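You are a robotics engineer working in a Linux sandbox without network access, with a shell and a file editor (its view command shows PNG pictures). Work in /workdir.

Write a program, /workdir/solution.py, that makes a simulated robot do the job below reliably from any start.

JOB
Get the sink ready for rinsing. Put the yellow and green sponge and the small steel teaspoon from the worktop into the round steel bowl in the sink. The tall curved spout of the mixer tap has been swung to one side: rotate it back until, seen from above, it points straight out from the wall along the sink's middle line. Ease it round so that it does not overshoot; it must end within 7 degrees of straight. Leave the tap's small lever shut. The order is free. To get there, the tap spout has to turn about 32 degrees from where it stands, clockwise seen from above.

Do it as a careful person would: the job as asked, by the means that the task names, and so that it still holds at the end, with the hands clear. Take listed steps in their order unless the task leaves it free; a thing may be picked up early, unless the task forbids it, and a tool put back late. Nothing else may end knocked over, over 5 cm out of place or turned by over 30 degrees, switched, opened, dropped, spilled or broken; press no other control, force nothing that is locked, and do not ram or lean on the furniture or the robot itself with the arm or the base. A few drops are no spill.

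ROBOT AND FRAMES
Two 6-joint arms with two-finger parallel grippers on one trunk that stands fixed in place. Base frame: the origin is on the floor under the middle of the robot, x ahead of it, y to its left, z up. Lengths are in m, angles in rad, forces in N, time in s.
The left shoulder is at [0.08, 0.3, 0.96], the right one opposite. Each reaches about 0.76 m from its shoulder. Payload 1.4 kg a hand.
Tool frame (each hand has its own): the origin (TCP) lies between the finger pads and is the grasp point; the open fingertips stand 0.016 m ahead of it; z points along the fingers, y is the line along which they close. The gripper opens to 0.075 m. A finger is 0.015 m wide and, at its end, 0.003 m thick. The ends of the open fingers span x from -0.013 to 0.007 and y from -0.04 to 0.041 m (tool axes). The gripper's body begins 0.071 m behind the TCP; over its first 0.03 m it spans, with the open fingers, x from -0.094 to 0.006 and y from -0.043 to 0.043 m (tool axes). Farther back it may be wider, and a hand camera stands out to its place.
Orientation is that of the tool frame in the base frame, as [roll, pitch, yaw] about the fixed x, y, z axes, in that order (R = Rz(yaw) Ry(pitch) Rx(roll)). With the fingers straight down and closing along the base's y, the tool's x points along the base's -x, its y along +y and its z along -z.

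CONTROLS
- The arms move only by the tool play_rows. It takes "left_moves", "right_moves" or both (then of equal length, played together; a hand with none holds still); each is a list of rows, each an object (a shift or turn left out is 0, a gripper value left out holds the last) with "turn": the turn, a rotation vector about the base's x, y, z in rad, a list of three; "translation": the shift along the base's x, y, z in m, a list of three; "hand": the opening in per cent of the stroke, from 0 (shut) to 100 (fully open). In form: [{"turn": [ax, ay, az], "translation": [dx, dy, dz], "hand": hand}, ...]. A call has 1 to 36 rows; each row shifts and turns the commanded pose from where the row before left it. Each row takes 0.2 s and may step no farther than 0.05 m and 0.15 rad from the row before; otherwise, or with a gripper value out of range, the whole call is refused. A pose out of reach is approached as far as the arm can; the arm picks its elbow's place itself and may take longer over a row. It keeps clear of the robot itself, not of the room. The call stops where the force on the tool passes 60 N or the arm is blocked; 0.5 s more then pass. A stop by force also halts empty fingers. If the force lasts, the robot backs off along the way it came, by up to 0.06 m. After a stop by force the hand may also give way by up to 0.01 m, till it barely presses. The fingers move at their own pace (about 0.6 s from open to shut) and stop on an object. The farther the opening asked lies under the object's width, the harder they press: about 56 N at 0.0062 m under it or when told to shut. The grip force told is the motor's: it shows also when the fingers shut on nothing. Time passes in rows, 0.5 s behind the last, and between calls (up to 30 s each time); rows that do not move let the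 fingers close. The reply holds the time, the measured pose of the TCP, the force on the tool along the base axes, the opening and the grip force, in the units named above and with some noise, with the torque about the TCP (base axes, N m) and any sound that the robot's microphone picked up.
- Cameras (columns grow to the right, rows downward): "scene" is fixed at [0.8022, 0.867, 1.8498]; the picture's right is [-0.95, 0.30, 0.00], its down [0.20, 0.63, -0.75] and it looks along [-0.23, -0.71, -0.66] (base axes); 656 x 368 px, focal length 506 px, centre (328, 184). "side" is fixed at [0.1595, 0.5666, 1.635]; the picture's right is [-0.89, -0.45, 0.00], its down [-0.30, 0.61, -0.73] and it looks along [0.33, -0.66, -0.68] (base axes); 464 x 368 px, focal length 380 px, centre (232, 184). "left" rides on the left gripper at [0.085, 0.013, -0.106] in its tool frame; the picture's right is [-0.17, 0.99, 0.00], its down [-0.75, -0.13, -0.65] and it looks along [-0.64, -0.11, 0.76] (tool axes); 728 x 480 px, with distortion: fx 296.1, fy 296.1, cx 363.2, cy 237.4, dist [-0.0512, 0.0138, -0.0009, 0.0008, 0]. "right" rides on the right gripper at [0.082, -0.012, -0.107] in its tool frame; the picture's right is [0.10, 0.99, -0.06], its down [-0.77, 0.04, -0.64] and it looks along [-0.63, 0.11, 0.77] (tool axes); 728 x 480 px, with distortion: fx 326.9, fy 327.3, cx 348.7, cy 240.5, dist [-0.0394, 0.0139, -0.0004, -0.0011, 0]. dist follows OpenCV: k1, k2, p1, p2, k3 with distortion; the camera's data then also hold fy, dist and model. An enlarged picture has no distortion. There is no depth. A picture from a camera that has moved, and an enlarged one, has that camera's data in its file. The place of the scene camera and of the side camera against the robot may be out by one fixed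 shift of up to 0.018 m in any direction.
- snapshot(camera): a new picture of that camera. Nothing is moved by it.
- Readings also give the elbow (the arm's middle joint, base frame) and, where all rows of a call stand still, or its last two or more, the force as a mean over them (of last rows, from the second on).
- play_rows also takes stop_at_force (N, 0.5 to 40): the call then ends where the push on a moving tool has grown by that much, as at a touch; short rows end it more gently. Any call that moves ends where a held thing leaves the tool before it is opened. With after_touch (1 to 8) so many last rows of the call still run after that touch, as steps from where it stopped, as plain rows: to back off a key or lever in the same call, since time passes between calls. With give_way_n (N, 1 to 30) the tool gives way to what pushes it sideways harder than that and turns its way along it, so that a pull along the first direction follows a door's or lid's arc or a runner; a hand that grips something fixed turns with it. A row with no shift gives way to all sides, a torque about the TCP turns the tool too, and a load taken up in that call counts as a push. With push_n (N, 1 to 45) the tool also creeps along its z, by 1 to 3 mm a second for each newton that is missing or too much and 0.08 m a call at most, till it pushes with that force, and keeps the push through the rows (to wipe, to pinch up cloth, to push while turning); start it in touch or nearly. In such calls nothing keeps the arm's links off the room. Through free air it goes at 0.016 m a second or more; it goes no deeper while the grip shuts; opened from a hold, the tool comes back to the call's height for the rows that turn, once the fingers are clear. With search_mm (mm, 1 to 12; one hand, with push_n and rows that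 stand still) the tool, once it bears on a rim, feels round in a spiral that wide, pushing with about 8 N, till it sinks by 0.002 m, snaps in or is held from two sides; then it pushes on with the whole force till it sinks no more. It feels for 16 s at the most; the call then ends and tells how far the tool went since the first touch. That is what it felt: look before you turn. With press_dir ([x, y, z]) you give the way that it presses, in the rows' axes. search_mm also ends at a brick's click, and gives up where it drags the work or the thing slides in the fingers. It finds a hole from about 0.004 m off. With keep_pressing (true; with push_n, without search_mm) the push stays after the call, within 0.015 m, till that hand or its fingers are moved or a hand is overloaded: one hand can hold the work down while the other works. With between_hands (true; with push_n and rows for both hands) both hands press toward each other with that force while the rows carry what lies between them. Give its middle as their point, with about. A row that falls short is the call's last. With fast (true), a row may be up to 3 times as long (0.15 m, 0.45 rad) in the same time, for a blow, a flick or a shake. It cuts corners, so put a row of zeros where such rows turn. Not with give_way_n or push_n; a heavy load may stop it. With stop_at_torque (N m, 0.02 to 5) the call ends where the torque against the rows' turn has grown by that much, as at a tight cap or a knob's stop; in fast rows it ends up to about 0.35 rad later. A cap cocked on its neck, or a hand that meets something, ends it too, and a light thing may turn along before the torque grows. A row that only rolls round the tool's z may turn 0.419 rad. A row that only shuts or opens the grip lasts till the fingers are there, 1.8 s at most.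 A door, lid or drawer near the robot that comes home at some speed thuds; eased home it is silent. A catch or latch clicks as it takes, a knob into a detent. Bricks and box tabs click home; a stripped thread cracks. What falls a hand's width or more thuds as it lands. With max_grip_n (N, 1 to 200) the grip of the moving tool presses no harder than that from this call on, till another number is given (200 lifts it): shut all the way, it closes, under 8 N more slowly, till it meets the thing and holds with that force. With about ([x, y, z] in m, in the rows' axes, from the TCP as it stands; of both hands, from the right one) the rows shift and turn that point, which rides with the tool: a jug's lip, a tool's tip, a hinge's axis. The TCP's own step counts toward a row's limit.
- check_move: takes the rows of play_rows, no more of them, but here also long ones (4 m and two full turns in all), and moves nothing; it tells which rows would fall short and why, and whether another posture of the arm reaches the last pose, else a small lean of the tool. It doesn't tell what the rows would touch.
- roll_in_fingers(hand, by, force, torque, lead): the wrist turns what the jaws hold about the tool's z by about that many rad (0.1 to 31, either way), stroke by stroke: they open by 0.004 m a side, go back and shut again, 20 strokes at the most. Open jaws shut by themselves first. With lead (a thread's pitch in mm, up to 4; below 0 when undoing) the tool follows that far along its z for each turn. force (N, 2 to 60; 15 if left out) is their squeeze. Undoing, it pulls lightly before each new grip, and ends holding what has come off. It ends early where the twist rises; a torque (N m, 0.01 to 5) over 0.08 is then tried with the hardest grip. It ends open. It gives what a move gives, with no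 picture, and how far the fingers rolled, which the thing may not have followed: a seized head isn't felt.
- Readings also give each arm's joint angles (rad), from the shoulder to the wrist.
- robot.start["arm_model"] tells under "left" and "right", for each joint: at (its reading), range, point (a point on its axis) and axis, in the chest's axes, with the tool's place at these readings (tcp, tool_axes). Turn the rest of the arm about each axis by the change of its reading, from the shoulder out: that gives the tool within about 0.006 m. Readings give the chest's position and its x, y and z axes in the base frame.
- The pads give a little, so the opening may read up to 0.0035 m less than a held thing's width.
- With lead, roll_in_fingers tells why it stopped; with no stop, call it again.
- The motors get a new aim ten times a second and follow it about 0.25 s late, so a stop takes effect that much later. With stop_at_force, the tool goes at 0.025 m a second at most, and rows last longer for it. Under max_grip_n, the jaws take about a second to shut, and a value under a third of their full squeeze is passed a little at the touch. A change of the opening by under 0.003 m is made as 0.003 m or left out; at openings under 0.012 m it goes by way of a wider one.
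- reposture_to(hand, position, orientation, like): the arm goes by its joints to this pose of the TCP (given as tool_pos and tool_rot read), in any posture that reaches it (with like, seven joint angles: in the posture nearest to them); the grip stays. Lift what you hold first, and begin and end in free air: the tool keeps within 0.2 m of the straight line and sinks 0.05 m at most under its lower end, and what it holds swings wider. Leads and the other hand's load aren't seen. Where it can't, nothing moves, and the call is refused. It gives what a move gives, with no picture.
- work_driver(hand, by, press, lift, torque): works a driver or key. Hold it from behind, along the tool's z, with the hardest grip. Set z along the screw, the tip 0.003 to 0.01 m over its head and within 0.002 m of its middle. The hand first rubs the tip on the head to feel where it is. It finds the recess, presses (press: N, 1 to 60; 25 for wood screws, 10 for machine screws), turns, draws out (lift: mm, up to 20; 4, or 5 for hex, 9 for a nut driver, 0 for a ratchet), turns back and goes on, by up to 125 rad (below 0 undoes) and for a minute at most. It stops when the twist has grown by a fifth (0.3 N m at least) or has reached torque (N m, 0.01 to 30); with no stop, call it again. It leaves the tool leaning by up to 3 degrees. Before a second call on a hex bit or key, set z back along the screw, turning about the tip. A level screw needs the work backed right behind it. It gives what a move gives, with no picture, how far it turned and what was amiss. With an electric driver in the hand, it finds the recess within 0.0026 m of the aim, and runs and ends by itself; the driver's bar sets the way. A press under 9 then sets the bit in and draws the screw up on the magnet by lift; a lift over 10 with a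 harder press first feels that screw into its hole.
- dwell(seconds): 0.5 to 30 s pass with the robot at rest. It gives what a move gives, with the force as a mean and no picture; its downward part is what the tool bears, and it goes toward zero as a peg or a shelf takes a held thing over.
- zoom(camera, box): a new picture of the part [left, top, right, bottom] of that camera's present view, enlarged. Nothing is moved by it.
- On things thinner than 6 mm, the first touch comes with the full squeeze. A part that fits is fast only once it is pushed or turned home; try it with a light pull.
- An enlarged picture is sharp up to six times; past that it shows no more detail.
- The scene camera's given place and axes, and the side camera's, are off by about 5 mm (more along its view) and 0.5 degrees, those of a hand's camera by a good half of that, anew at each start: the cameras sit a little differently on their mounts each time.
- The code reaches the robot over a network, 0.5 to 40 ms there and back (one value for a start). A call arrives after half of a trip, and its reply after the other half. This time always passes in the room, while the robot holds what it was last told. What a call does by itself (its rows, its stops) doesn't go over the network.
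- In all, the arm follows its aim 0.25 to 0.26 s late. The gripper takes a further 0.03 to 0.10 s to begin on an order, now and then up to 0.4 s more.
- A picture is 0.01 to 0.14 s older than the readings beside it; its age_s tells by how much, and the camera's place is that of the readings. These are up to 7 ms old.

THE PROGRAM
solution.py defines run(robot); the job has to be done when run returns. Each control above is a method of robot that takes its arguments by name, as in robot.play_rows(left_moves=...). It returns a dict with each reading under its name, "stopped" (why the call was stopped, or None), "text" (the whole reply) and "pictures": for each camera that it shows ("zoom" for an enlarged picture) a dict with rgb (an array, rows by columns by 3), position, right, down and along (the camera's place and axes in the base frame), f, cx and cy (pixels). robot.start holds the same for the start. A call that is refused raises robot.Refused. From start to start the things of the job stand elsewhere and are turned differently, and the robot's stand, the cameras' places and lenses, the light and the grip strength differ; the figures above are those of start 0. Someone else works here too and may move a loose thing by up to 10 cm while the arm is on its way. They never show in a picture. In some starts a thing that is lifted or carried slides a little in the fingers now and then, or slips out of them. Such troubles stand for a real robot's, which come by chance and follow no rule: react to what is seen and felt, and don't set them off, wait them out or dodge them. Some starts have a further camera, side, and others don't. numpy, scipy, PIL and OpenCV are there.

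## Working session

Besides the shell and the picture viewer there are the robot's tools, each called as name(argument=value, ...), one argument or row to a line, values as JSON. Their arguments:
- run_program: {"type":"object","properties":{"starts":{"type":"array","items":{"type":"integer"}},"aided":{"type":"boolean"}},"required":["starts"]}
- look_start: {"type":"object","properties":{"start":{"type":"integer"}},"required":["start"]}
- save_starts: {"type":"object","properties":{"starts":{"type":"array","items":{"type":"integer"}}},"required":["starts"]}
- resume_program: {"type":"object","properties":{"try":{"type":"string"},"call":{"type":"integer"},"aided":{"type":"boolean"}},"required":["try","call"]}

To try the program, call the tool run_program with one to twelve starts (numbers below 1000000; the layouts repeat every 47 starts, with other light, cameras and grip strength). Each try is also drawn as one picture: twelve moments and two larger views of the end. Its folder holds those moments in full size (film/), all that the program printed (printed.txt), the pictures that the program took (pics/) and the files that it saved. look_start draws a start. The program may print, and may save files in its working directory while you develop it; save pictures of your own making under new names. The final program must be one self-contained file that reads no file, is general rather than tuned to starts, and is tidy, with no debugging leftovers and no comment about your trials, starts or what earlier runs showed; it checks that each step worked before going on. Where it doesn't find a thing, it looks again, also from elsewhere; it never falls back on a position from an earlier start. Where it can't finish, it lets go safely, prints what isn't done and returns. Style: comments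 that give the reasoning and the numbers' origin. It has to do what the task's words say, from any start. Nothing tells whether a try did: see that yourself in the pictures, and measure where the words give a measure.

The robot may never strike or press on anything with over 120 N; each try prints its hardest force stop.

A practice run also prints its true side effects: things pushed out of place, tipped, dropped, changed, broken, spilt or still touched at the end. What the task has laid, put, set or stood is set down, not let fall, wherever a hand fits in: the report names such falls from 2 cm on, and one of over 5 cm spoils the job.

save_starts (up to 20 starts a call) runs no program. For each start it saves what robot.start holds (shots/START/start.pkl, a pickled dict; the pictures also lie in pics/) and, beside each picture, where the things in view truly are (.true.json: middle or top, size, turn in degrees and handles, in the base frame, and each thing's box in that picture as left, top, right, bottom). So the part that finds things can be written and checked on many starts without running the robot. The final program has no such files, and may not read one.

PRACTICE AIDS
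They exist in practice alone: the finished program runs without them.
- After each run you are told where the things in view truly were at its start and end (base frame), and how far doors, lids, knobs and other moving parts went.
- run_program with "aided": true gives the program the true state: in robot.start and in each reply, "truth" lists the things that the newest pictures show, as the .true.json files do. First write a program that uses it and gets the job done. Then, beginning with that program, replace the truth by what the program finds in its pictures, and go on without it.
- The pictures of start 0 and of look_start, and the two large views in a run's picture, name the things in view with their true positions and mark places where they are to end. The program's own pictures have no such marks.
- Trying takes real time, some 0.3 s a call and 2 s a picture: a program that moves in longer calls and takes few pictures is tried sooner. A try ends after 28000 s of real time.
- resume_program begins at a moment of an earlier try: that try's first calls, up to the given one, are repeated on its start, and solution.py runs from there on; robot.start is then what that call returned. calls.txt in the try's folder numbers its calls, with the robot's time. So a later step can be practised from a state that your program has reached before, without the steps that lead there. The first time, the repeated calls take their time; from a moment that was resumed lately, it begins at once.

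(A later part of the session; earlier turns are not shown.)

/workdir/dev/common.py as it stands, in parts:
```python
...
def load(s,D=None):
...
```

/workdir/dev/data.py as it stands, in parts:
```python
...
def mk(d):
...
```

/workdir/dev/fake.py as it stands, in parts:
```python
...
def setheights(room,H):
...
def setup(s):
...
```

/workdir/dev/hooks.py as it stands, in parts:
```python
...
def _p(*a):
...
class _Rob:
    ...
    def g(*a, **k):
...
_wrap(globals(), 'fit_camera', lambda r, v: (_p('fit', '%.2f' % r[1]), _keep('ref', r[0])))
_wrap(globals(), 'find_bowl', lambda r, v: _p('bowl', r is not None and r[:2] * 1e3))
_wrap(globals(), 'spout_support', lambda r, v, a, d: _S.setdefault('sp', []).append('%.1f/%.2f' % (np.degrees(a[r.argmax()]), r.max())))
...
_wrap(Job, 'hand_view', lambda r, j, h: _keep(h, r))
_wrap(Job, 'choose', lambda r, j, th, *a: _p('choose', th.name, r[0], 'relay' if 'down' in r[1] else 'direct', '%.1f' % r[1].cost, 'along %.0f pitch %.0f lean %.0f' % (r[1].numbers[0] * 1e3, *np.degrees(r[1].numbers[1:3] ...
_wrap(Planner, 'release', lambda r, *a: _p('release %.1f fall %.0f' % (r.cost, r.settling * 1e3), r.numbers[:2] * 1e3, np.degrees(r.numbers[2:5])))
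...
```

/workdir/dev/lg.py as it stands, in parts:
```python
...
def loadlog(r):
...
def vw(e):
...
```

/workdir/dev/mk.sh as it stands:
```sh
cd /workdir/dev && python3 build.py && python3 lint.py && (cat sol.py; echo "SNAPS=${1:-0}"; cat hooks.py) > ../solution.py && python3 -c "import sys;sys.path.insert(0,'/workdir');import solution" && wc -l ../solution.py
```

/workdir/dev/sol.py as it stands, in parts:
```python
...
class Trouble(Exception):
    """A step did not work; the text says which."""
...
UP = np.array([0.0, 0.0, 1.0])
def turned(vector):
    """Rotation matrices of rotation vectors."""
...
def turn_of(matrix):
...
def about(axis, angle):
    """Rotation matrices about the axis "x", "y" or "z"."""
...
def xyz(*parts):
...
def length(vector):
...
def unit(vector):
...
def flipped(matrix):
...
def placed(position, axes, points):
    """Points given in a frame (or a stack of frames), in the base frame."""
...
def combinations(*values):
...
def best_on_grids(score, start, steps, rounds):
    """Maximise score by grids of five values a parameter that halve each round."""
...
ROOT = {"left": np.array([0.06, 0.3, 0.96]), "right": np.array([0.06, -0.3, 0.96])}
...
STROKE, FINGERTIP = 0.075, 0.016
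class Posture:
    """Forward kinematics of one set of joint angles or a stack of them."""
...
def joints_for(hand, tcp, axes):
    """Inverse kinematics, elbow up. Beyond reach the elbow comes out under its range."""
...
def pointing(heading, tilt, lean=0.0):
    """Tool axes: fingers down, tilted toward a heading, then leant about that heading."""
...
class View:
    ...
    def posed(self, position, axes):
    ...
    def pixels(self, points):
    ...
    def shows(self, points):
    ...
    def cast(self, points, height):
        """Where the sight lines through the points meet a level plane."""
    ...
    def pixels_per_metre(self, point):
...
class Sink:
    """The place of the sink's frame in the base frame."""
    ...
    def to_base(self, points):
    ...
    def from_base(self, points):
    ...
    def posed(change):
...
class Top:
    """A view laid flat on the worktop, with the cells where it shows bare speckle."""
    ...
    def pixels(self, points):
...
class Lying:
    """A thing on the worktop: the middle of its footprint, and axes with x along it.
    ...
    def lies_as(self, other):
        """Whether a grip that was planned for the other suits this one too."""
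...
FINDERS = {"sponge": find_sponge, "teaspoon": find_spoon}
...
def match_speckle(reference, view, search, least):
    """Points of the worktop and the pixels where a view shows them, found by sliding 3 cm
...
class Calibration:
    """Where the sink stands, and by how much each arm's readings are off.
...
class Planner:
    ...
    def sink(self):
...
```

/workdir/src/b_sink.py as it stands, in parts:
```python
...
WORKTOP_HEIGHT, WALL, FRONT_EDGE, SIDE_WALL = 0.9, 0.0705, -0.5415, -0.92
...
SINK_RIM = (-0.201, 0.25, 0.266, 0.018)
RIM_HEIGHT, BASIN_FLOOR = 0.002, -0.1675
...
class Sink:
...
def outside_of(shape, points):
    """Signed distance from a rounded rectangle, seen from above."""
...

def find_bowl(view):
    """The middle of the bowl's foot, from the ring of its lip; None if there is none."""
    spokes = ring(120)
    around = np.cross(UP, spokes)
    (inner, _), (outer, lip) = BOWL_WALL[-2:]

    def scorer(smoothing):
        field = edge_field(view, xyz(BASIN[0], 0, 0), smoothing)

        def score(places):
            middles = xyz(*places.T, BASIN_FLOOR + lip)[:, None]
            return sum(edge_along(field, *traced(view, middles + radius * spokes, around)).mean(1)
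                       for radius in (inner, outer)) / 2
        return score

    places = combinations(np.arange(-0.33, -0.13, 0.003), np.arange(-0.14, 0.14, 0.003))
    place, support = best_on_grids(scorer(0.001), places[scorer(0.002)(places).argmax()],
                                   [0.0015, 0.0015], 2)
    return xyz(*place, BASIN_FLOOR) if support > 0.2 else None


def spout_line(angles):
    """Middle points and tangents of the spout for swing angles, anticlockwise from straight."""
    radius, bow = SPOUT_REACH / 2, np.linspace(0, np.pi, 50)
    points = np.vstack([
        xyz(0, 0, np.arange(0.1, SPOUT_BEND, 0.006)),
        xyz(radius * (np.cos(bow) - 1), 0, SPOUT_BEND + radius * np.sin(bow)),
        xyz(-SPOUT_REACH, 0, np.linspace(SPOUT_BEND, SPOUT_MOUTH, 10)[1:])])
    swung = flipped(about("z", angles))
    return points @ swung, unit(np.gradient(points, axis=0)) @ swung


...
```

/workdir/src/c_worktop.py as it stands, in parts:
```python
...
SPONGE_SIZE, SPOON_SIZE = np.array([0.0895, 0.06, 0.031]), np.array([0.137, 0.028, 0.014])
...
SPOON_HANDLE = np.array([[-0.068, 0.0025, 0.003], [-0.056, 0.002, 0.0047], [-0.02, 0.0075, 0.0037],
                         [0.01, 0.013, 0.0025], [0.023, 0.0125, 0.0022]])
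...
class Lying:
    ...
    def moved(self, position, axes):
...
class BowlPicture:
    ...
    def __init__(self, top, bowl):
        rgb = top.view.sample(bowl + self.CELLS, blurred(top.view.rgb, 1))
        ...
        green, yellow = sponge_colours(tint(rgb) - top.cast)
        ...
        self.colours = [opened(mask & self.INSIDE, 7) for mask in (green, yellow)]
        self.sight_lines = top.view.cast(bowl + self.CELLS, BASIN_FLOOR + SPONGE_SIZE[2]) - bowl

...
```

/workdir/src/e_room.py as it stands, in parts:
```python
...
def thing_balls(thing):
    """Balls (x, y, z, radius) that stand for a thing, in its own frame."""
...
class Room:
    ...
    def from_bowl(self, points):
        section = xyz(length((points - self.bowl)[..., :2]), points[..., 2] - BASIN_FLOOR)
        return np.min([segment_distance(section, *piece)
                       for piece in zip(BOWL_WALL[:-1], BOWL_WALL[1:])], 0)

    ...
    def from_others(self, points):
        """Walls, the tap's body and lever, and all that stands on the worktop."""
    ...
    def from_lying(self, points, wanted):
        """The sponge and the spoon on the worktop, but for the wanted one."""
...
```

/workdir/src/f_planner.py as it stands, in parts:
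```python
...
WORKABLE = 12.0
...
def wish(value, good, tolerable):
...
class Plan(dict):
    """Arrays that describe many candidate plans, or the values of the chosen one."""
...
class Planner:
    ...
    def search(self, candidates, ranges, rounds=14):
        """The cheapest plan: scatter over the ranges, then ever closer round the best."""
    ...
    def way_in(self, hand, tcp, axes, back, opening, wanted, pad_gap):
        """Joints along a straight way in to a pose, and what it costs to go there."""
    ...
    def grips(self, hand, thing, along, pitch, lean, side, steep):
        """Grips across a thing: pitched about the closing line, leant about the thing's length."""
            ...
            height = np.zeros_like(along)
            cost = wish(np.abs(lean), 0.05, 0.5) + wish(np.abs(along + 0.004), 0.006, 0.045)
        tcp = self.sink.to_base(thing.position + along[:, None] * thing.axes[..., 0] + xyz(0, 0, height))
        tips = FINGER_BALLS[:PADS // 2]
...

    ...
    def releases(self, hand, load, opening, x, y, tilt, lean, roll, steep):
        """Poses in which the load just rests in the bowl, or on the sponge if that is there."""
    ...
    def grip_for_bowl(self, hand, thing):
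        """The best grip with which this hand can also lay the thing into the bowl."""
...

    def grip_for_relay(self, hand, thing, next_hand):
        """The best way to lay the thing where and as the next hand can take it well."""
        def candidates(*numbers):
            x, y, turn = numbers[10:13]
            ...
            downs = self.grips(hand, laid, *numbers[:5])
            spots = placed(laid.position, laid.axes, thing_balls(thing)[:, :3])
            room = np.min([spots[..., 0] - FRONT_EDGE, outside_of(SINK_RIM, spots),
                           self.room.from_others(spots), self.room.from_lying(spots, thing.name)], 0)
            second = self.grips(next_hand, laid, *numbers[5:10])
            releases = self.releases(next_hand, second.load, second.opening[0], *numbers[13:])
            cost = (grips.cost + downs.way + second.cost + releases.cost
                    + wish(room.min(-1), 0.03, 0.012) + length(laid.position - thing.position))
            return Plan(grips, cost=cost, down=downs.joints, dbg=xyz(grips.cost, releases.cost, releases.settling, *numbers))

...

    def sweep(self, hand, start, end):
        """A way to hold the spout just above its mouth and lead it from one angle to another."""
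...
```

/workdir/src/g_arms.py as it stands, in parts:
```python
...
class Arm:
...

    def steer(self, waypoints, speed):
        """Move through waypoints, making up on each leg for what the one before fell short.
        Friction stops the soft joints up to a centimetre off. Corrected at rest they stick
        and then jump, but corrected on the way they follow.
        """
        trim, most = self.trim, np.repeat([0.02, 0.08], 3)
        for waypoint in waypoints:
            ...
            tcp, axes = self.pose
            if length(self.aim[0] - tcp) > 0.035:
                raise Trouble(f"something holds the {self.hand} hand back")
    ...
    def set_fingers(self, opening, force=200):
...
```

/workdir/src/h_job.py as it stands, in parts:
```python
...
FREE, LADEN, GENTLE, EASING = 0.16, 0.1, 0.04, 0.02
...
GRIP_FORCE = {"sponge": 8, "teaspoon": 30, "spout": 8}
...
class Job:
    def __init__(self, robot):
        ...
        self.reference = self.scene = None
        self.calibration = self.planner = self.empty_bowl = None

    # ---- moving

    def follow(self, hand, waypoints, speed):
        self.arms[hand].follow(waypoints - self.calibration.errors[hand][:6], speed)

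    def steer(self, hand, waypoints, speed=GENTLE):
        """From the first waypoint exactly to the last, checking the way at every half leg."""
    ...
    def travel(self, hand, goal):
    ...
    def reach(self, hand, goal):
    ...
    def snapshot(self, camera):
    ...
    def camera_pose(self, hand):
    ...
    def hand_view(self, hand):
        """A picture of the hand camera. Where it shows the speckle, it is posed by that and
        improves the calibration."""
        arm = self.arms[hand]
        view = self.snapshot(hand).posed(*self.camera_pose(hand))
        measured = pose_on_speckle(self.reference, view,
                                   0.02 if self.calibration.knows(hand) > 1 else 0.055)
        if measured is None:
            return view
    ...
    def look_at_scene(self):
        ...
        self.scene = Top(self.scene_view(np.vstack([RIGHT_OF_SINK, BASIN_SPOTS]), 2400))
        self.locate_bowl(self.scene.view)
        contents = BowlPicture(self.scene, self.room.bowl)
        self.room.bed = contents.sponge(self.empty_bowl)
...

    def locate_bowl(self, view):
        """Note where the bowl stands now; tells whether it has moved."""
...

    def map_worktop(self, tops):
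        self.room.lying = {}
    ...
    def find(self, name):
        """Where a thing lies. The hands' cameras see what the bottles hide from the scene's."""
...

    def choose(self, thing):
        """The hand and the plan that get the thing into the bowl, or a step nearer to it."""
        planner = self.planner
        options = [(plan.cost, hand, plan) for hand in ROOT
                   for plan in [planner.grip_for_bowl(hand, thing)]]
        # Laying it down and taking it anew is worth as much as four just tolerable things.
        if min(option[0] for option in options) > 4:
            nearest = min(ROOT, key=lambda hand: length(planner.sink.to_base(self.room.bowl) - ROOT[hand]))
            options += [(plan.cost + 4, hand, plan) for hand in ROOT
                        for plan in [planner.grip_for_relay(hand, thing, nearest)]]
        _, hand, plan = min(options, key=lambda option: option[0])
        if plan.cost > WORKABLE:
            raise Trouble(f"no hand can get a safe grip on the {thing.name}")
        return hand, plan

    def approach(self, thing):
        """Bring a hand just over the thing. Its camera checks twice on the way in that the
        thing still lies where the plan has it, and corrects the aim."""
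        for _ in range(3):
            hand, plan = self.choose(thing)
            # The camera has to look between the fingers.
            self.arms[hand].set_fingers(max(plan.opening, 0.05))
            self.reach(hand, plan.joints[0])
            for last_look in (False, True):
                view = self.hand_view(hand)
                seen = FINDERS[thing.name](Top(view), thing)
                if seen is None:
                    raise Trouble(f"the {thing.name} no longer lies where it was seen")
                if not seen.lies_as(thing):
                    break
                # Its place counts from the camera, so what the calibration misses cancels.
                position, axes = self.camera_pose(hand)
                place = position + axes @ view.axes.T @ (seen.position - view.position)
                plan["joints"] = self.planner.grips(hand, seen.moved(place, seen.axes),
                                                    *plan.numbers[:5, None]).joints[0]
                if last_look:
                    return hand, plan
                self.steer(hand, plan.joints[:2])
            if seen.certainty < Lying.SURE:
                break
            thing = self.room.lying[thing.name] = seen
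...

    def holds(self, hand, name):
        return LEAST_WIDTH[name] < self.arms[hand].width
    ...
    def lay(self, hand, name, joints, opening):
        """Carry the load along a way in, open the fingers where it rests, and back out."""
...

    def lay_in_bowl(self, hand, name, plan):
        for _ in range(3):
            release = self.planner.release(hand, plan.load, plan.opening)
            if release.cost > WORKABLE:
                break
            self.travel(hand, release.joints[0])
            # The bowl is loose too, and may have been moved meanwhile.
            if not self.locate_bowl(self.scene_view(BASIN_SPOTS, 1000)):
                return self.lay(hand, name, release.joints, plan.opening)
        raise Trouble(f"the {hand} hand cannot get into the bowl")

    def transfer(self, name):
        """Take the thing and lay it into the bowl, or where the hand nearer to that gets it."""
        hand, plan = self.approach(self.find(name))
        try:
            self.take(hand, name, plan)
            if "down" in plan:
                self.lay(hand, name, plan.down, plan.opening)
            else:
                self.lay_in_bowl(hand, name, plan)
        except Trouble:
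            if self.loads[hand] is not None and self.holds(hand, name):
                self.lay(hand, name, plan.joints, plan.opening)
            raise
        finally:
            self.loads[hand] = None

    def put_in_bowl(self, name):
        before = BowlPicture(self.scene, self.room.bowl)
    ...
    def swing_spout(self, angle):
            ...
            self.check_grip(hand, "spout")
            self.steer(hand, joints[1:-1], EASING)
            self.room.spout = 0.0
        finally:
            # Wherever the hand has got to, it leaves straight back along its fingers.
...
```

View /workdir/dev/t.png

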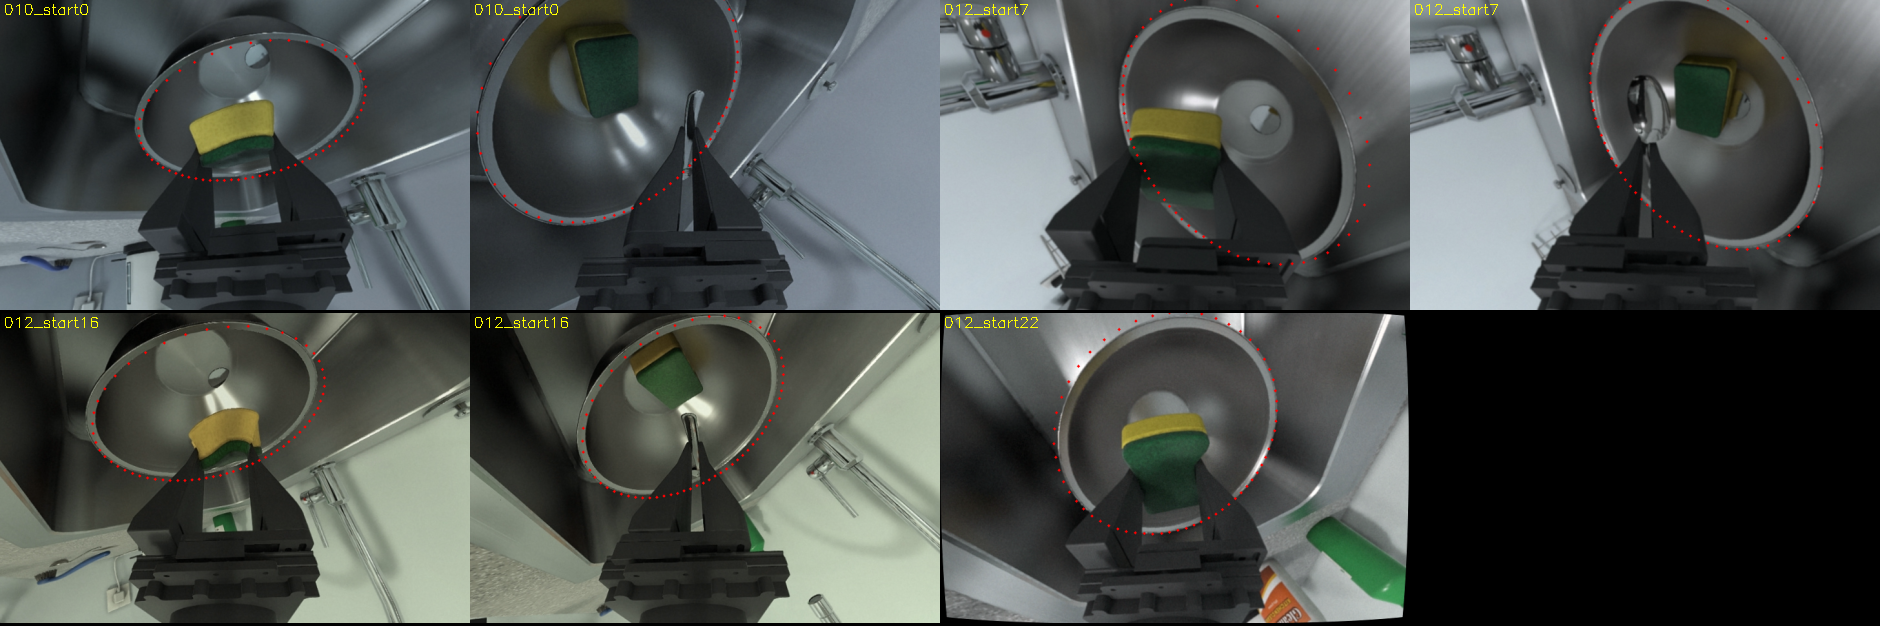

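```bash
cd /workdir/dev && cat > t_cal2.py <<'E'
from lg import *
np.set_printoptions(precision=1)
# params per arm: 6 joints, 3 cam shift, 3 cam turn, 3 base shift, 2 base tilt, 6 sag, 6 gain, 6 sin2,6 cos2
def torques(hand,q):
    P=Posture(hand,q);pts=[((P.shoulder+P.elbow)/2,1.2,1),((P.elbow+P.wrist)/2,1.0,2),(P.swing,.5,3),(P.tcp+P.axes@[-.035,0,-.11],1.,5)]
    side=np.cross(UP,unit(P.shoulder-ROOT[hand]));ax=[(ROOT[hand],UP),(P.shoulder,side),(P.elbow,side),(P.wrist,side),(P.swing,-P.swing_axis),(P.swing,P.axes[:,2])]
    return np.array([sum(np.cross(p-o,-9.8*m*UP)@a for p,m,k in pts if k>=j) for j,(o,a) in enumerate(ax)])/[1,8,5,1.5,.3,.1]
def cam(sink,e,hand,q,mount,tq):
    P=Posture(hand,q+e[:6]+e[17:23]*tq+e[23:29]*(q-[0,.5,1.3,.5,0,0])+e[29:35]*np.tanh(tq*8))
    R=turned([*e[15:17],0]);p=ROOT[hand]+e[12:15]+R@(P.tcp+P.axes@(mount[0]+e[6:9])-ROOT[hand])
    return sink.from_base(p),sink.axes.T@R@P.axes@turned(e[9:12])@mount[1]
A=Calibration.ARM_SPREAD
def spread(base=0,tilt=0,sag=0,gain=0,back=0,cs=1,ct=1,js=1): return np.r_[A[:3]*js,A[3:6],A[6:9]*cs,A[9:]*ct,[base]*3,[tilt]*2,np.ones(6)*sag,np.ones(6)*gain,np.ones(6)*back]
def fit(L,sp):
    ref=L['views'][0][2];g=L['given'];S=L['sightings'];on=sp>0;n=on.sum();tq=[torques(s[0],s[1]) for s in S];y0=turn_of(g[1]@ref['axes'].T)[2]
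    def un(x):
        E={h:np.zeros(len(sp)) for h in ROOT}
        for i,h in enumerate(ROOT): E[h][on]=x[5+i*n:5+i*n+n]*sp[on]
        return Sink(*x[:5]),E
    def raw(x):
        k,E=un(x);o=[]
        for (h,q,m,p,a,w),t in zip(S,tq):
            pp,aa=cam(k,E[h],h,q,m,t);o.append(np.r_[pp-p,turn_of(aa@a.T)])
        return np.array(o)
    def f(x):
        k,E=un(x)
        return np.concatenate([x[5:],(k.to_base(ref['position'])-g[0])/.008,[(x[3]-y0)/.007,(x[2]-.9*x[4])/.008]]+[s[5]@r for s,r in zip(S,raw(x))])
    r=least_squares(f,np.r_[L['T'],np.zeros(2*n)],x_scale='jac',max_nfev=4)
    return 2*r.cost,np.linalg.slogdet(r.jac.T@r.jac)[1],r.x[:5]-L['T'],un(r.x)[1],raw(r.x)
if __name__=='__main__':
  Ls=[]
  for r in ('010_start0','010_start7','012_start7','012_start16','012_start22'):
    L=loadlog(r);L['views']=L['views'][:1];Ls.append(L)
  print([len(L['sightings']) for L in Ls])
  for kw in ({},dict(base=.004),dict(tilt=.007),dict(sag=.007),dict(gain=.007),dict(back=.004),dict(cs=2,ct=2),dict(js=.4)):
    R=[fit(L,spread(**kw)) for L in Ls];print(kw,'chi',[int(r[0]) for r in R],'evid %.0f'%sum(r[0]+r[1] for r in R),'sink rms',np.sqrt(np.mean([r[2]**2 for r in R],0))*1e3)
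  R=fit(Ls[3],spread())
  for s,r in zip(Ls[3]['sightings'],R[4]): print(s[0][0],s[1],r*1e3)
E
python3 t_cal2.py
```

```text
[14, 22, 19, 20, 25]
{} chi [72, 82, 78, 241, 80] evid 1372 sink rms [ 9.8 11.   3.6 14.2  2.2]
{'base': 0.004} chi [63, 72, 64, 238, 71] evid 1359 sink rms [8.1 7.  2.8 8.7 2.4]
{'tilt': 0.007} chi [54, 45, 48, 111, 62] evid 1180 sink rms [11.9  9.8  4.  13.7  3.1]
{'sag': 0.007} chi [59, 48, 63, 193, 60] evid 1304 sink rms [ 9.1 10.   3.3 13.   2.4]
{'gain': 0.007} chi [59, 46, 58, 191, 57] evid 1334 sink rms [ 8.6  9.5  3.1 12.3  2.6]
{'back': 0.004} chi [61, 67, 74, 224, 73] evid 1357 sink rms [10.1 10.9  3.5 14.4  2.6]
{'cs': 2, 'ct': 2} chi [69, 81, 77, 228, 76] evid 1414 sink rms [ 9.8 11.1  3.9 14.1  2.5]
{'js': 0.4} chi [85, 86, 80, 247, 117] evid 1392 sink rms [10.   9.8  3.4 12.9  2.6]
r [-0.1 -0.3  1.9  1.  -0.1  0.1] [ 0.3 -1.6 -0.7  3.7  5.1 -1.9]
r [-1.2  0.3  1.3  1.4  0.7  1.4] [  1.1   2.9   3.  -18.4   9.3  -5.7]
r [ 0.7  0.6  1.   1.4 -0.8 -1.3] [-2.2 -1.7 -3.  15.3  2.4  2.7]
r [-0.7  0.7  0.9  1.4  0.4 -1.3] [-0.4 -2.3  2.3 -9.7  1.3 -6.3]
l [-0.3  0.4  1.2  1.3 -0.3 -0.2] [-0.6 -0.5 -2.2  7.7 12.6 -9.1]
l [-1.1  0.7  0.9  1.   0.2  1.4] [ 0.3  1.3  1.8  2.8  0.  -1.8]
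l [-0.6  0.7  0.9  1.  -0.4 -1.4] [ 1.4  1.8 -0.6 -0.8  3.2  2.9]
l [-1.2  0.3  1.6  0.4  0.5  1.4] [ 0.6  0.9  2.2 -1.8  3.5  3.4]
r [-0.7 -0.4  1.5  1.4  0.1 -0.3] [ 0.9  0.5  1.6 -6.8  8.4  0.1]
r [-0.  -0.1  2.   0.6  0.2 -0.3] [ 0.   0.5 -1.2  8.1  2.3  4.2]
r [ 0.  -0.1  2.1  0.4  0.2 -0.3] [ 0.3  0.2 -1.5  8.4  2.4  2.8]
r [-0.5 -0.5  1.6  1.4  0.  -0.1] [ 0.3 -0.2  1.  -2.   8.9  0.3]
l [-1.   0.7  1.   0.5  0.   0.2] [-0.7 -0.5  0.6 -3.2 -1.   5.2]
l [-1.   0.8  1.   0.5  0.   0.2] [-0.2 -0.5  1.2 -4.2  0.7  3.6]
r [-0.3 -0.5  1.6  1.4 -0.1  0.1] [ 0.1 -0.2  1.  -0.5  8.4 -2.4]
r [-0.2  0.6  1.1  1.3  0.1 -0.8] [ 0.1  0.8 -0.8  2.   1.1  1.6]
r [-0.2  0.6  1.2  1.2  0.1 -0.7] [ 0.3  0.4 -1.4  3.2 -0.6  0.8]
r [-0.5 -0.5  1.5  1.4 -0.  -0.1] [ 0.6  0.1  1.6 -4.9  9.2 -1.5]
l [-0.8  0.8  0.8  1.  -0.3  0.7] [-0.2 -0.7 -1.7 -3.2 -0.3 -6.3]
l [-0.9  0.8  0.9  0.9 -0.3  0.7] [-0.5 -1.1 -1.7 -6.1 -0.5 -4.4]
```

```bash
cd /workdir/dev && cat > t_cal3.py <<'E'
from lg import *
out={}
for r in ('010_start0','012_start7','012_start16','012_start22'):
    L=loadlog(r);ref=Top(vw(L['views'][0]));M=[]
    for s in L['sightings']:
        e=[e for e in L['views'] if e[0]==s[0] and np.allclose(e[2]['position'],s[3])][0];v=vw(e)
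        P,U=match_speckle(ref,v,5,.55);ok=length(v.pixels(P)-U)/v.pixels_per_metre(P)<.002;v.rgb=None;M.append((v.__dict__,P[ok],U[ok]))
    L['views']=[(0,0,dict(ref.view.__dict__,rgb=None))];L['M']=M;out[r]=L
pickle.dump(out,open('cal3.pkl','wb'))
E
python3 t_cal3.py; cat > t_cal4.py <<'E'
from t_cal2 import *
A4=pickle.load(open('cal3.pkl','rb'));out={}
for r,L in A4.items():
    ref=mk(L['views'][0][2]);n=len(L['M']);print(r,[len(m[1]) for m in L['M']])
    for name,on in (('none',[]),('tilt',[0,1]),('tilt+f',[0,1,2,3,4]),('all',range(13))):
        def un(x):
            g=np.zeros(13);g[list(on)]=x[6*n:];return g,x[:6*n].reshape(n,6)
        def f(x):
            g,c=un(x);o=[]
            for (d,P,U),s,cc in zip(L['M'],L['sightings'],c):
                i=s[0]=='right';v=mk(d);v=v.posed(v.position+cc[:3],turned(cc[3:])@v.axes);v.focal=v.focal*(1+g[3+i]);v.centre=v.centre+300*g[5+2*i:7+2*i]
                rays=((P[::2]-ref.position)@ref.axes*[1,1,1+g[2]])@ref.axes.T@turned([g[0],g[1],0]).T
                W=ref.cast(ref.position+rays,0)@np.array([[1+g[9],g[10],0],[g[10],1-g[9],0],[0,0,1]])
                u=v.pixels(W);u=v.centre+(u-v.centre)*(1+g[11+i]*length((u-v.centre)/v.focal)[:,None]**2)
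                o.append((u-U[::2]).ravel())
            return np.concatenate(o)
        F=least_squares(f,np.zeros(6*n+len(on)),max_nfev=4,method='trf');g,c=un(F.x)
        L2=dict(L,sightings=[(s[0],s[1],s[2],s[3]+cc[:3],turned(cc[3:])@s[4],s[5]) for s,cc in zip(L['sightings'],c)]);R=fit(L2,spread());out[r,name]=L2
        print('  ',name,'rms %.3f'%F.fun.std(),g[list(on)]*1e3,'chi %.0f'%R[0],R[2]*1e3,flush=True)
pickle.dump(out,open('cal4.pkl','wb'))
E
python3 t_cal4.py
```

```text
010_start0 [424, 344, 365, 384, 249, 330, 351, 479, 416, 173, 402, 340, 428, 257]
   none rms 0.195 [] chi 72 [-8.4  5.8  2.   6.7 -1.3]
   tilt rms 0.192 [0.4 0.6] chi 73 [-7.6  5.5  2.2  6.5 -0.8]
   tilt+f rms 0.192 [ 0.1  0.7  1.8 -2.1 -0.7] chi 70 [-7.1  6.7  2.2  6.7  0.3]
   all rms 0.197 [0. 0. 0. 0. 0. 0. 0. 0. 0. 0. 0. 0. 0.] chi 72 [-8.5  6.   2.   6.9 -1.4]
012_start7 [407, 356, 367, 454, 345, 386, 547, 196, 468, 258, 194, 408, 236, 460, 189, 145, 438, 303, 234]
   none rms 0.179 [] chi 79 [-9.8  3.4  2.8  2.8 -0. ]
   tilt rms 0.146 [-1.7 -3.3] chi 69 [-13.    5.8   2.2   3.6  -0.7]
   tilt+f rms 0.146 [-2.6 -3.   5.1  0.3 -0.7] chi 67 [-10.8   7.6   2.2   3.2   3.7]
   all rms 0.181 [0. 0. 0. 0. 0. 0. 0. 0. 0. 0. 0. 0. 0.] chi 78 [-9.8  3.3  2.8  2.8 -0.1]
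012_start16 [345, 471, 493, 298, 250, 302, 392, 232, 270, 232, 136, 255, 100, 81, 308, 308, 257, 276, 158, 124]
   none rms 0.355 [] chi 239 [ 0.5  6.6  6.7 -4.7  4.5]
   tilt rms 0.190 [-8.8 -2.9] chi 137 [-8.6 15.   3.7 -6.7 -9.4]
   tilt+f rms 0.190 [-8.4 -3.2 -3.   1.7  0.3] chi 140 [ -9.5  13.8   3.8  -6.7 -11.5]
   all rms 0.211 [-5.3 -1.4 -9.9  2.3  0.1  0.2  1.1 -0.  -0.6 -1.2 -1.4  0.7 -0. ] chi 142 [ -8.8   7.6   3.7  -7.2 -13.1]
012_start22 [448, 307, 526, 492, 362, 347, 410, 526, 312, 340, 272, 314, 184, 333, 174, 356, 183, 344, 195, 141, 337, 184, 361, 181, 398]
   none rms 0.155 [] chi 80 [-14.5  22.2   0.9  29.8  -2. ]
   tilt rms 0.153 [-1.5  0.1] chi 76 [-15.3  23.3   0.4  29.7  -3.5]
   tilt+f rms 0.153 [-1.7  0.7  2.3 -0.2  0.4] chi 74 [-14.6  24.    0.5  29.2  -1.8]
   all rms 0.153 [  3.7   6.  -12.4  -0.   -0.1  -0.1   1.    0.1  -0.2   0.5  -3.5   0.6  -0.1] chi 75 [-5.1 14.2  0.7 29.2 -4.8]
```

```bash
cd /workdir/dev && cat > t_cal5.py <<'E'
from t_cal2 import *
O=pickle.load(open('cal4.pkl','rb'));Ls=[v for k,v in O.items() if k[1]=='tilt']
for kw in ({},dict(base=.004),dict(tilt=.007),dict(sag=.007),dict(gain=.007),dict(back=.004),dict(js=2),dict(tilt=.005,sag=.005),dict(tilt=.005,sag=.005,js=1.7),dict(tilt=.005,sag=.005,js=1.7,back=.003),dict(tilt=.005,sag=.005,js=1.7,gain=.005),dict(tilt=.005,sag=.005,js=1.7,base=.004)):
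    R=[fit(L,spread(**kw)) for L in Ls];print(kw,'chi',[int(r[0]) for r in R],'evid %.0f'%sum(r[0]+r[1] for r in R),np.sqrt(np.mean([r[2]**2 for r in R],0))*1e3,np.vstack([r[4] for r in R]).std(0)*1e3)
for r in R:
    for h,e in r[3].items(): print(h[0],np.degrees(e[:6]),e[12:15]*1e3,e[15:17]*1e3,e[17:23]*1e3)
E
python3 t_cal5.py
```

```text
{} chi [72, 68, 137, 75] evid 1006 [11.6 14.4  2.4 15.7  5. ] [0.6 0.7 0.8 3.7 3.  2.8]
{'base': 0.004} chi [64, 58, 136, 67] evid 1003 [ 9.5 11.1  2.4  9.6  5.3] [0.6 0.6 0.8 3.7 3.  2.8]
{'tilt': 0.007} chi [54, 44, 77, 62] evid 920 [13.6 13.4  2.8 15.   6.2] [0.5 0.6 0.5 2.2 2.3 2.4]
{'sag': 0.007} chi [58, 54, 113, 56] evid 984 [11.  13.3  2.  14.4  4.8] [0.6 0.6 0.8 2.9 2.1 2.6]
{'gain': 0.007} chi [58, 50, 112, 53] evid 1007 [10.7 13.1  2.  13.7  4.9] [0.6 0.6 0.8 2.8 2.2 2.4]
{'back': 0.004} chi [61, 64, 127, 69] evid 1006 [11.7 14.2  2.3 15.9  4.9] [0.6 0.6 0.8 3.4 2.9 2.6]
{'js': 2} chi [69, 67, 136, 68] evid 1024 [11.5 14.9  2.6 16.2  4.9] [0.6 0.7 0.8 3.7 3.  2.8]
{'tilt': 0.005, 'sag': 0.005} chi [48, 38, 74, 50] evid 917 [12.7 13.   1.8 14.5  5.4] [0.5 0.5 0.5 1.8 1.7 2.3]
{'tilt': 0.005, 'sag': 0.005, 'js': 1.7} chi [46, 37, 73, 45] evid 930 [12.7 13.2  1.7 14.9  5.4] [0.5 0.5 0.4 1.7 1.7 2.3]
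{'tilt': 0.005, 'sag': 0.005, 'js': 1.7, 'back': 0.003} chi [45, 37, 70, 44] evid 938 [12.7 13.2  1.7 14.8  5.3] [0.5 0.5 0.4 1.7 1.6 2.1]
{'tilt': 0.005, 'sag': 0.005, 'js': 1.7, 'gain': 0.005} chi [44, 34, 65, 40] evid 952 [12.6 13.   1.9 14.2  5.7] [0.5 0.5 0.4 1.6 1.6 1.8]
{'tilt': 0.005, 'sag': 0.005, 'js': 1.7, 'base': 0.004} chi [38, 35, 68, 35] evid 925 [10.1 11.   1.4 10.   4.4] [0.4 0.4 0.4 1.7 1.6 2.2]
l [ 0.2  0.4  0.3  3.2 -0.2 -1.5] [5.3 0.2 1.6] [ 4.3 -8.7] [0.  2.5 1.8 3.2 0.4 0.8]
r [-0.7 -0.3 -0.1  1.7  2.2 -2.8] [-1.6 -0.8 -0.2] [-2.1 -3.9] [-0.   5.1  0.8  0.1 -1.1  0.4]
l [-0.3  0.   0.4  2.7  1.2 -0.3] [ 0.9  0.7 -0.8] [-0.1 -7.6] [-0.   3.2  0.8  3.8  0.2  0.8]
r [-0.2 -0.2 -0.1  3.2 -0.2  1.6] [ 0.8  1.9 -2.4] [-2.7 -6.1] [ 0.   4.9  1.9  2.2  2.2 -0. ]
l [ 0.3  0.4  0.   0.9 -0.6 -0.8] [0.3 3.1 0.1] [  7.1 -13.6] [-0.   0.7  1.8  2.3  3.7  0.5]
r [-0.5  0.1  0.3  0.3  2.7 -3.2] [ 0.1 -0.5  0.7] [ -2.5 -12.5] [0.  5.9 0.4 1.6 1.3 0.5]
l [ 1.1  0.1  0.1  1.9 -0.2 -2.6] [3.3 1.6 0.9] [ 4.3 -5.6] [-0.   3.   2.4  4.4  0.7  2.2]
r [ 0.5 -0.1 -0.1 -1.9  2.1 -2.1] [-2.2 -2.7  0.9] [-4.8 -3.5] [ 0.   6.   1.3 -0.3  1.4  1.9]
```

```bash
cd /workdir && python3 - <<'E'
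p='src/b_sink.py';s=open(p).read()
s=s.replace('''def find_bowl(view):
    """The middle of the bowl's foot, from the ring of its lip; None if there is none."""''','''def find_bowl(view, doubt=0.0):
    """The middle of the bowl's foot, from the ring of its lip; None if there is none.

    The camera's height may be off by doubt, which a near view of the ring can tell.
    """''')
s=s.replace("middles = xyz(*places.T, BASIN_FLOOR + lip)[:, None]","middles = places[:, None] + lip * UP")
a=s.index("    places = combinations(np.arange(-0.33");b=s.index("def spout_line")
s=s[:a]+'''    rough, fine = scorer(0.002), scorer(0.001)
    floor = combinations(np.arange(-0.33, -0.13, 0.003), np.arange(-0.14, 0.14, 0.003), [BASIN_FLOOR])
    levels = [floor + z * UP for z in np.arange(-doubt, doubt + 0.001, 0.004)]
    place, support = max((best_on_grids(fine, level[rough(level).argmax()], [0.0015, 0.0015, doubt / 8], 2)
                          for level in levels), key=lambda found: found[1])
    return place if support > 0.2 else None


'''+s[b:]
open(p,'w').write(s)

p='src/c_worktop.py';s=open(p).read()
s=s.replace("        self.sight_lines = top.view.cast(bowl + self.CELLS, BASIN_FLOOR + SPONGE_SIZE[2]) - bowl","""        # The sponge's corners rest on the curved wall, so its top is some 4 cm over the basin's floor.
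        self.sight_lines = top.view.cast(bowl + self.CELLS, BASIN_FLOOR + 0.04) - bowl""")
open(p,'w').write(s)

p='src/e_room.py';s=open(p).read()
s=s.replace("points[..., 2] - BASIN_FLOOR)\n        return np.min([segment","points[..., 2] - self.bowl[2])\n        return np.min([segment")
open(p,'w').write(s)

p='src/f_planner.py';s=open(p).read()
s=s.replace('''            cost = wish(np.abs(lean), 0.05, 0.5) + wish(np.abs(along + 0.004), 0.006, 0.045)
''','''            # Leaning, the upper fingertip passes over the handle unless that arches high enough.
            arch, half_width = (np.interp(along, *SPOON_HANDLE.T[[0, i]]) for i in (1, 2))
            bite = arch - (opening / 2 + half_width + 0.003) * np.abs(np.sin(lean))
            cost = (wish(np.abs(lean), 0.05, 0.5) + wish(np.abs(along + 0.004), 0.006, 0.045)
                    + wish(bite, 0.005, 0.002))
''')
s=s.replace('''            spots = placed(laid.position, laid.axes, thing_balls(thing)[:, :3])
            room = np.min([spots[..., 0] - FRONT_EDGE, outside_of(SINK_RIM, spots),
                           self.room.from_others(spots), self.room.from_lying(spots, thing.name)], 0)
''','')
s=s.replace("wish(room.min(-1), 0.03, 0.012)","wish(self.room.space_around(laid), 0.03, 0.012)")
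s=s.replace('''    def sweep(self''','''    def drag(self, hand, thing):
        """A way to set the shut fingertips on a thing and draw it nearer. Nearly level fingers
        reach a hand's breadth farther than any grip from above."""
        def candidates(along, tilt, lean, roll, steep, veer, pull):
            if thing.name == "sponge":
                # The scourer holds the fingertips once they dent it.
                height, cost = thing.size[2] - 0.01, wish(np.abs(along), 0.004, 0.025)
            else:
                # The neck is too narrow to press on; the handle and the hollow are not.
                height = np.interp(along, [-0.056, 0.0, 0.04], [0.002, 0.011, 0.002]) - 0.003
                cost = np.interp(along, [-0.03, -0.01, 0.01, 0.03, 0.042], [0, 1, 10, 10, 0])
            spot = self.sink.to_base(thing.position + along[:, None] * thing.axes[:, 0] + xyz(0, 0, height))
            heading = np.arctan2(*(spot - ROOT[hand]).T[1::-1])
            axes = pointing(heading, tilt, lean) @ about("z", roll)
            tips = combinations([-0.004, 0.006], [-0.003, 0.003], [FINGERTIP]) @ flipped(axes)
            tcp = spot - tips[np.arange(len(tips)), tips[..., 2].argmin(-1)]
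            shift = -pull[:, None] * about("z", heading + veer)[..., 0]
            back = 0.06 * unit(steep[:, None] * UP - (1 - steep[:, None]) * axes[..., 2])
            (joints, way), (down, end) = (self.way_in(hand, place, axes, back, 0.0, thing.name, -0.008)
                                          for place in (tcp, tcp + shift))
            for share, space in ((0.3, 0.0), (0.6, 0.004), (1, 0.012)):
                drawn = thing.moved(thing.position + share * shift @ self.sink.axes, thing.axes)
                cost = cost + wish(self.room.space_around(drawn), space + 0.015, space)
            return Plan(cost=cost + way + end + wish(pull * np.cos(veer), 0.1, 0.05) + 0.3 * tilt,
                        joints=joints, drawn=down, opening=0 * pull)

        along = (-0.03, 0.03) if thing.name == "sponge" else (-0.055, 0.048)
        return self.search(candidates, [along, (0.2, 1.3), (-0.9, 0.9), (-2.0, 2.0), (0.4, 1),
                                        (-1.2, 1.2), (0.04, 0.12)], rounds=24)

    def sweep(self''')
open(p,'w').write(s)

p='src/e_room.py';s=open(p).read()
s+='''
    def space_around(self, thing):
        """How far a lying thing is from the worktop's edges and from all else on it."""
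        spots = placed(thing.position, thing.axes, thing_balls(thing)[:, :3])
        return np.min([spots[..., 0] - FRONT_EDGE, outside_of(SINK_RIM, spots),
                       self.from_others(spots), self.from_lying(spots, thing.name)], 0).min(-1)
'''
open(p,'w').write(s)
E
bash dev/mk.sh 1; cd dev; cat > t_drag.py <<'E'
from fake import *
from lg import loadlog,vw
P,things=setup(22);th=things[1];setheights(P.room,loadlog('012_start22')['heights'])
for h in ROOT:
    p=P.drag(h,th);print(h,p.cost,p.numbers[[0,6]]*1e3,np.degrees(p.numbers[[1,2,3,5]]),P.grip_for_bowl(h,th).cost,P.room.space_around(th))
for r,i in (('010_start0',15),('010_start0',29),('012_start7',15),('012_start7',36),('012_start16',23),('012_start16',40),('012_start22',15)):
    V=loadlog(r)['views'];t=time.time();print((find_bowl(vw(V[i]),.012)-find_bowl(vw(V[i-1])))*1e3,'%.1f'%(time.time()-t))
E
python3 t_drag.py
```

```text
undefined set() set() unused {'drag'} long [449, 776, 777, 1074, 1075, 1125, 1171, 1184, 1211, 1223, 1237, 1238]
1863 ../solution.py
left 0.4342826400962123 [-30.  107.8] [  51.9   20.7 -114.6   21. ] 46.7339075186065 0.03507253003799156
right 0.23183616106277805 [-55. 120.] [  42.3   18.5 -106.5  -15.2] 153.34950651653364 0.03507253003799156
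[-6.8  2.3 -6.5] 1.7
[0.8 0.8 3.3] 1.7
[2.3 5.3 1.8] 1.6
[ 0.8 -2.3 -2.5] 1.7
[-5.3  0.  -9. ] 1.6
[-4.5  0.  -9. ] 1.7
[ 1.5 -1.5 -3. ] 1.6
```

```bash
cd /workdir && python3 - <<'E'
import textwrap
p='src/f_planner.py';s=open(p).read()
a=s.index("    def drag(self");b=s.index("    def sweep(self")
body=s[a:b];i=body.index("            if thing.name");j=body.index("        along = (-0.03")
inner=textwrap.indent(textwrap.dedent(body[i:j]),' '*8)
s=s[:a]+'''    def drags(self, hand, thing, along, tilt, lean, roll, steep, veer, pull):
        """Ways to set the shut fingertips on a thing and draw it nearer. Nearly level fingers
        reach a hand's breadth farther than any grip from above."""
'''+inner+'''    def drag(self, hand, thing):
        along = (-0.03, 0.03) if thing.name == "sponge" else (-0.048, 0.048)
        return self.search(lambda *numbers: self.drags(hand, thing, *numbers),
                           [along, (0.2, 1.3), (-0.9, 0.9), (-2.0, 2.0), (0.4, 1), (-1.2, 1.2),
                            (0.04, 0.12)], rounds=24)

    def aimed(self, hand, plan, thing):
        """The same grip or drag, for the thing as it is seen now."""
        numbers = plan.numbers[:, None]
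        again = (self.drags(hand, thing, *numbers) if "drawn" in plan
                 else self.grips(hand, thing, *numbers[:5]))
        return Plan(plan, joints=again.joints[0])

'''+s[b:]
open(p,'w').write(s)

p='src/g_arms.py';s=open(p).read()
s=s.replace("def steer(self, waypoints, speed):","def steer(self, waypoints, speed, lead):")
s=s.replace("        and then jump, but corrected on the way they follow.\n","        and then jump, but corrected on the way they follow. The aim runs ahead by lead at\n        most, which limits the push: the arm gives about a millimetre for each newton or more.\n")
s=s.replace("np.repeat([0.02, 0.08], 3)","np.repeat([lead, 4 * lead], 3)").replace("> 0.035:","> lead + 0.015:")
open(p,'w').write(s)

p='src/h_job.py';s=open(p).read()
s=s.replace("def steer(self, hand, waypoints, speed=GENTLE):","def steer(self, hand, waypoints, speed=GENTLE, lead=0.02):").replace("[:6], speed)\n\n    def travel","[:6], speed, lead)\n\n    def travel")
s=s.replace("        self.calibration = self.planner = self.empty_bowl = None\n","        self.calibration = self.planner = self.empty_bowl = None\n        # The last thing that a hand's camera could not make out from close by.\n        self.unseen = None\n")
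s=s.replace("        self.locate_bowl(self.scene.view)\n","        self.note_bowl(find_bowl(self.scene.view))\n")
a=s.index("    def locate_bowl(");b=s.index("    def map_worktop")
s=s[:a]+'''    def note_bowl(self, bowl):
        if bowl is not None:
            self.room.bowl = bowl

'''+s[b:]
a=s.index("    def choose(");b=s.index("    def holds(")
s=s[:a]+'''    def choose(self, thing):
        """The hand and the plan that get the thing into the bowl, or a step nearer to it."""
        planner, least, best = self.planner, np.inf, None
        # Laying it down and taking it anew weighs as four just tolerable things, dragging as ten.
        for extra, plan_for in ((0, planner.grip_for_bowl), (4, planner.grip_for_relay), (10, planner.drag)):
            for hand in ROOT if extra < least else ():
                plan = plan_for(hand, thing)
                if plan.cost < min(WORKABLE, least - extra):
                    least, best = plan.cost + extra, (hand, plan)
        if best is None:
            raise Trouble(f"no hand can safely get at the {thing.name}")
        return best

    def sight(self, hand, thing):
        """The thing as the hand's camera sees it, and the same as the arm has to aim at it."""
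        view = self.hand_view(hand)
        seen = FINDERS[thing.name](Top(view), thing)
        if seen is None:
            # The picture may cut it off, or be too flat: then the other cameras find it there again.
            whole = view.shows(placed(thing.position, thing.axes, 1.2 * thing_balls(thing)[:, :3])).all()
            again = self.unseen and thing.lies_as(self.unseen)
            self.unseen = seen = thing
            if thing.certainty < Lying.SURE or (whole and not again):
                raise Trouble(f"the {hand} hand does not see the {thing.name} where it was")
        # Its place counts from the camera, so what the calibration misses cancels.
        position, axes = self.camera_pose(hand)
        return seen, seen.moved(position + axes @ view.axes.T @ (seen.position - view.position), seen.axes)

    def approach(self, thing):
        """Bring a hand just over the thing. Its camera checks twice on the way in that the
        thing still lies where the plan has it, and corrects the aim."""
        for _ in range(3):
            hand, plan = self.choose(thing)
            # The camera has to look between the fingers.
            self.arms[hand].set_fingers(max(plan.opening, 0.05))
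            self.reach(hand, plan.joints[0])
            for last_look in (False, True):
                seen, target = self.sight(hand, thing)
                if not seen.lies_as(thing):
                    break
                plan = self.planner.aimed(hand, plan, target)
                if last_look:
                    return hand, plan
                self.steer(hand, plan.joints[:2])
            if seen.certainty < Lying.SURE:
                break
            thing = self.room.lying[thing.name] = seen
        raise Trouble(f"the {thing.name} does not stay where it was seen")

'''+s[b:]
s=s.replace('''        arm = self.arms[hand]
        arm.set_fingers(plan.opening)
        self.steer(hand, plan.joints[1:])
        arm.set_fingers(0, GRIP_FORCE[name])
''','''        self.arms[hand].set_fingers(0, GRIP_FORCE[name])
''')
a=s.index("    def lay_in_bowl(");b=s.index("        try:\n            self.take")
s=s[:a]+'''    def lay_in_bowl(self, hand, name, plan):
        """The hand's own camera measures the bowl from just above: the margins in there are
        small, and the bowl may have been moved."""
        for _ in range(3):
            release = self.planner.release(hand, plan.load, plan.opening)
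            if release.cost > WORKABLE:
                break
            self.travel(hand, release.joints[0])
            expected = self.room.bowl
            self.note_bowl(find_bowl(self.snapshot(hand).posed(*self.camera_pose(hand)), 0.016))
            aimed = self.planner.releases(hand, plan.load, plan.opening, *release.numbers[:, None])
            if length(self.room.bowl - expected) < 0.025 and aimed.cost[0] < release.cost + 1.5:
                self.lay(hand, name, aimed.joints[0], plan.opening)
                return
        raise Trouble(f"the {hand} hand cannot get into the bowl")

    def transfer(self, name):
        """Lay the thing into the bowl, or bring it to where a hand can do that next."""
        hand, plan = self.approach(self.find(name))
        self.arms[hand].set_fingers(plan.opening)
        self.steer(hand, plan.joints[1:])
        if "drawn" in plan:
            ends = Posture(hand, np.array([plan.joints[-1], plan.drawn[-1]]))
            self.follow(hand, joints_for(hand, np.linspace(*ends.tcp, 6), ends.axes[0]), EASING)
            self.follow(hand, plan.drawn[::-1], GENTLE)
            del self.room.lying[name]
            return
'''+s[b:]
s=s.replace('''            self.steer(hand, joints[1:-1], EASING)
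            self.room.spout = 0.0
''','''            unloaded = arm.trim
            self.steer(hand, joints[1:-1], EASING, lead=0.05)
            self.room.spout = 0.0
            # The push is taken back first, or the hand would spring on as it opens.
            arm.follow([arm.course], GENTLE, unloaded)
''')
open(p,'w').write(s)
p='src/f_planner.py';s=open(p).read()
s=s.replace('''    def grip_for_relay(self, hand, thing, next_hand):
        """The best way to lay the thing where and as the next hand can take it well."""
''','''    def grip_for_relay(self, hand, thing):
        """The best way to lay the thing where and as the hand nearer the bowl takes it well."""
        next_hand = min(ROOT, key=lambda arm: length(self.sink.to_base(self.room.bowl) - ROOT[arm]))

''')
open(p,'w').write(s)
p='dev/hooks.py';s=open(p).read()
s=s.replace("lambda r, v: _p('bowl', r is not None and r[:2] * 1e3)","lambda r, v, *d: _p('bowl', r is not None and r * 1e3, *d)").replace("'relay' if 'down' in r[1] else 'direct'","'relay' if 'down' in r[1] else 'drag' if 'drawn' in r[1] else 'direct'")
open(p,'w').write(s)
E
bash dev/mk.sh 1
```

```text
undefined set() set() unused set() long [449, 776, 777, 1074, 1075, 1125, 1171, 1184, 1211, 1223, 1239, 1240]
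1891 ../solution.py
```

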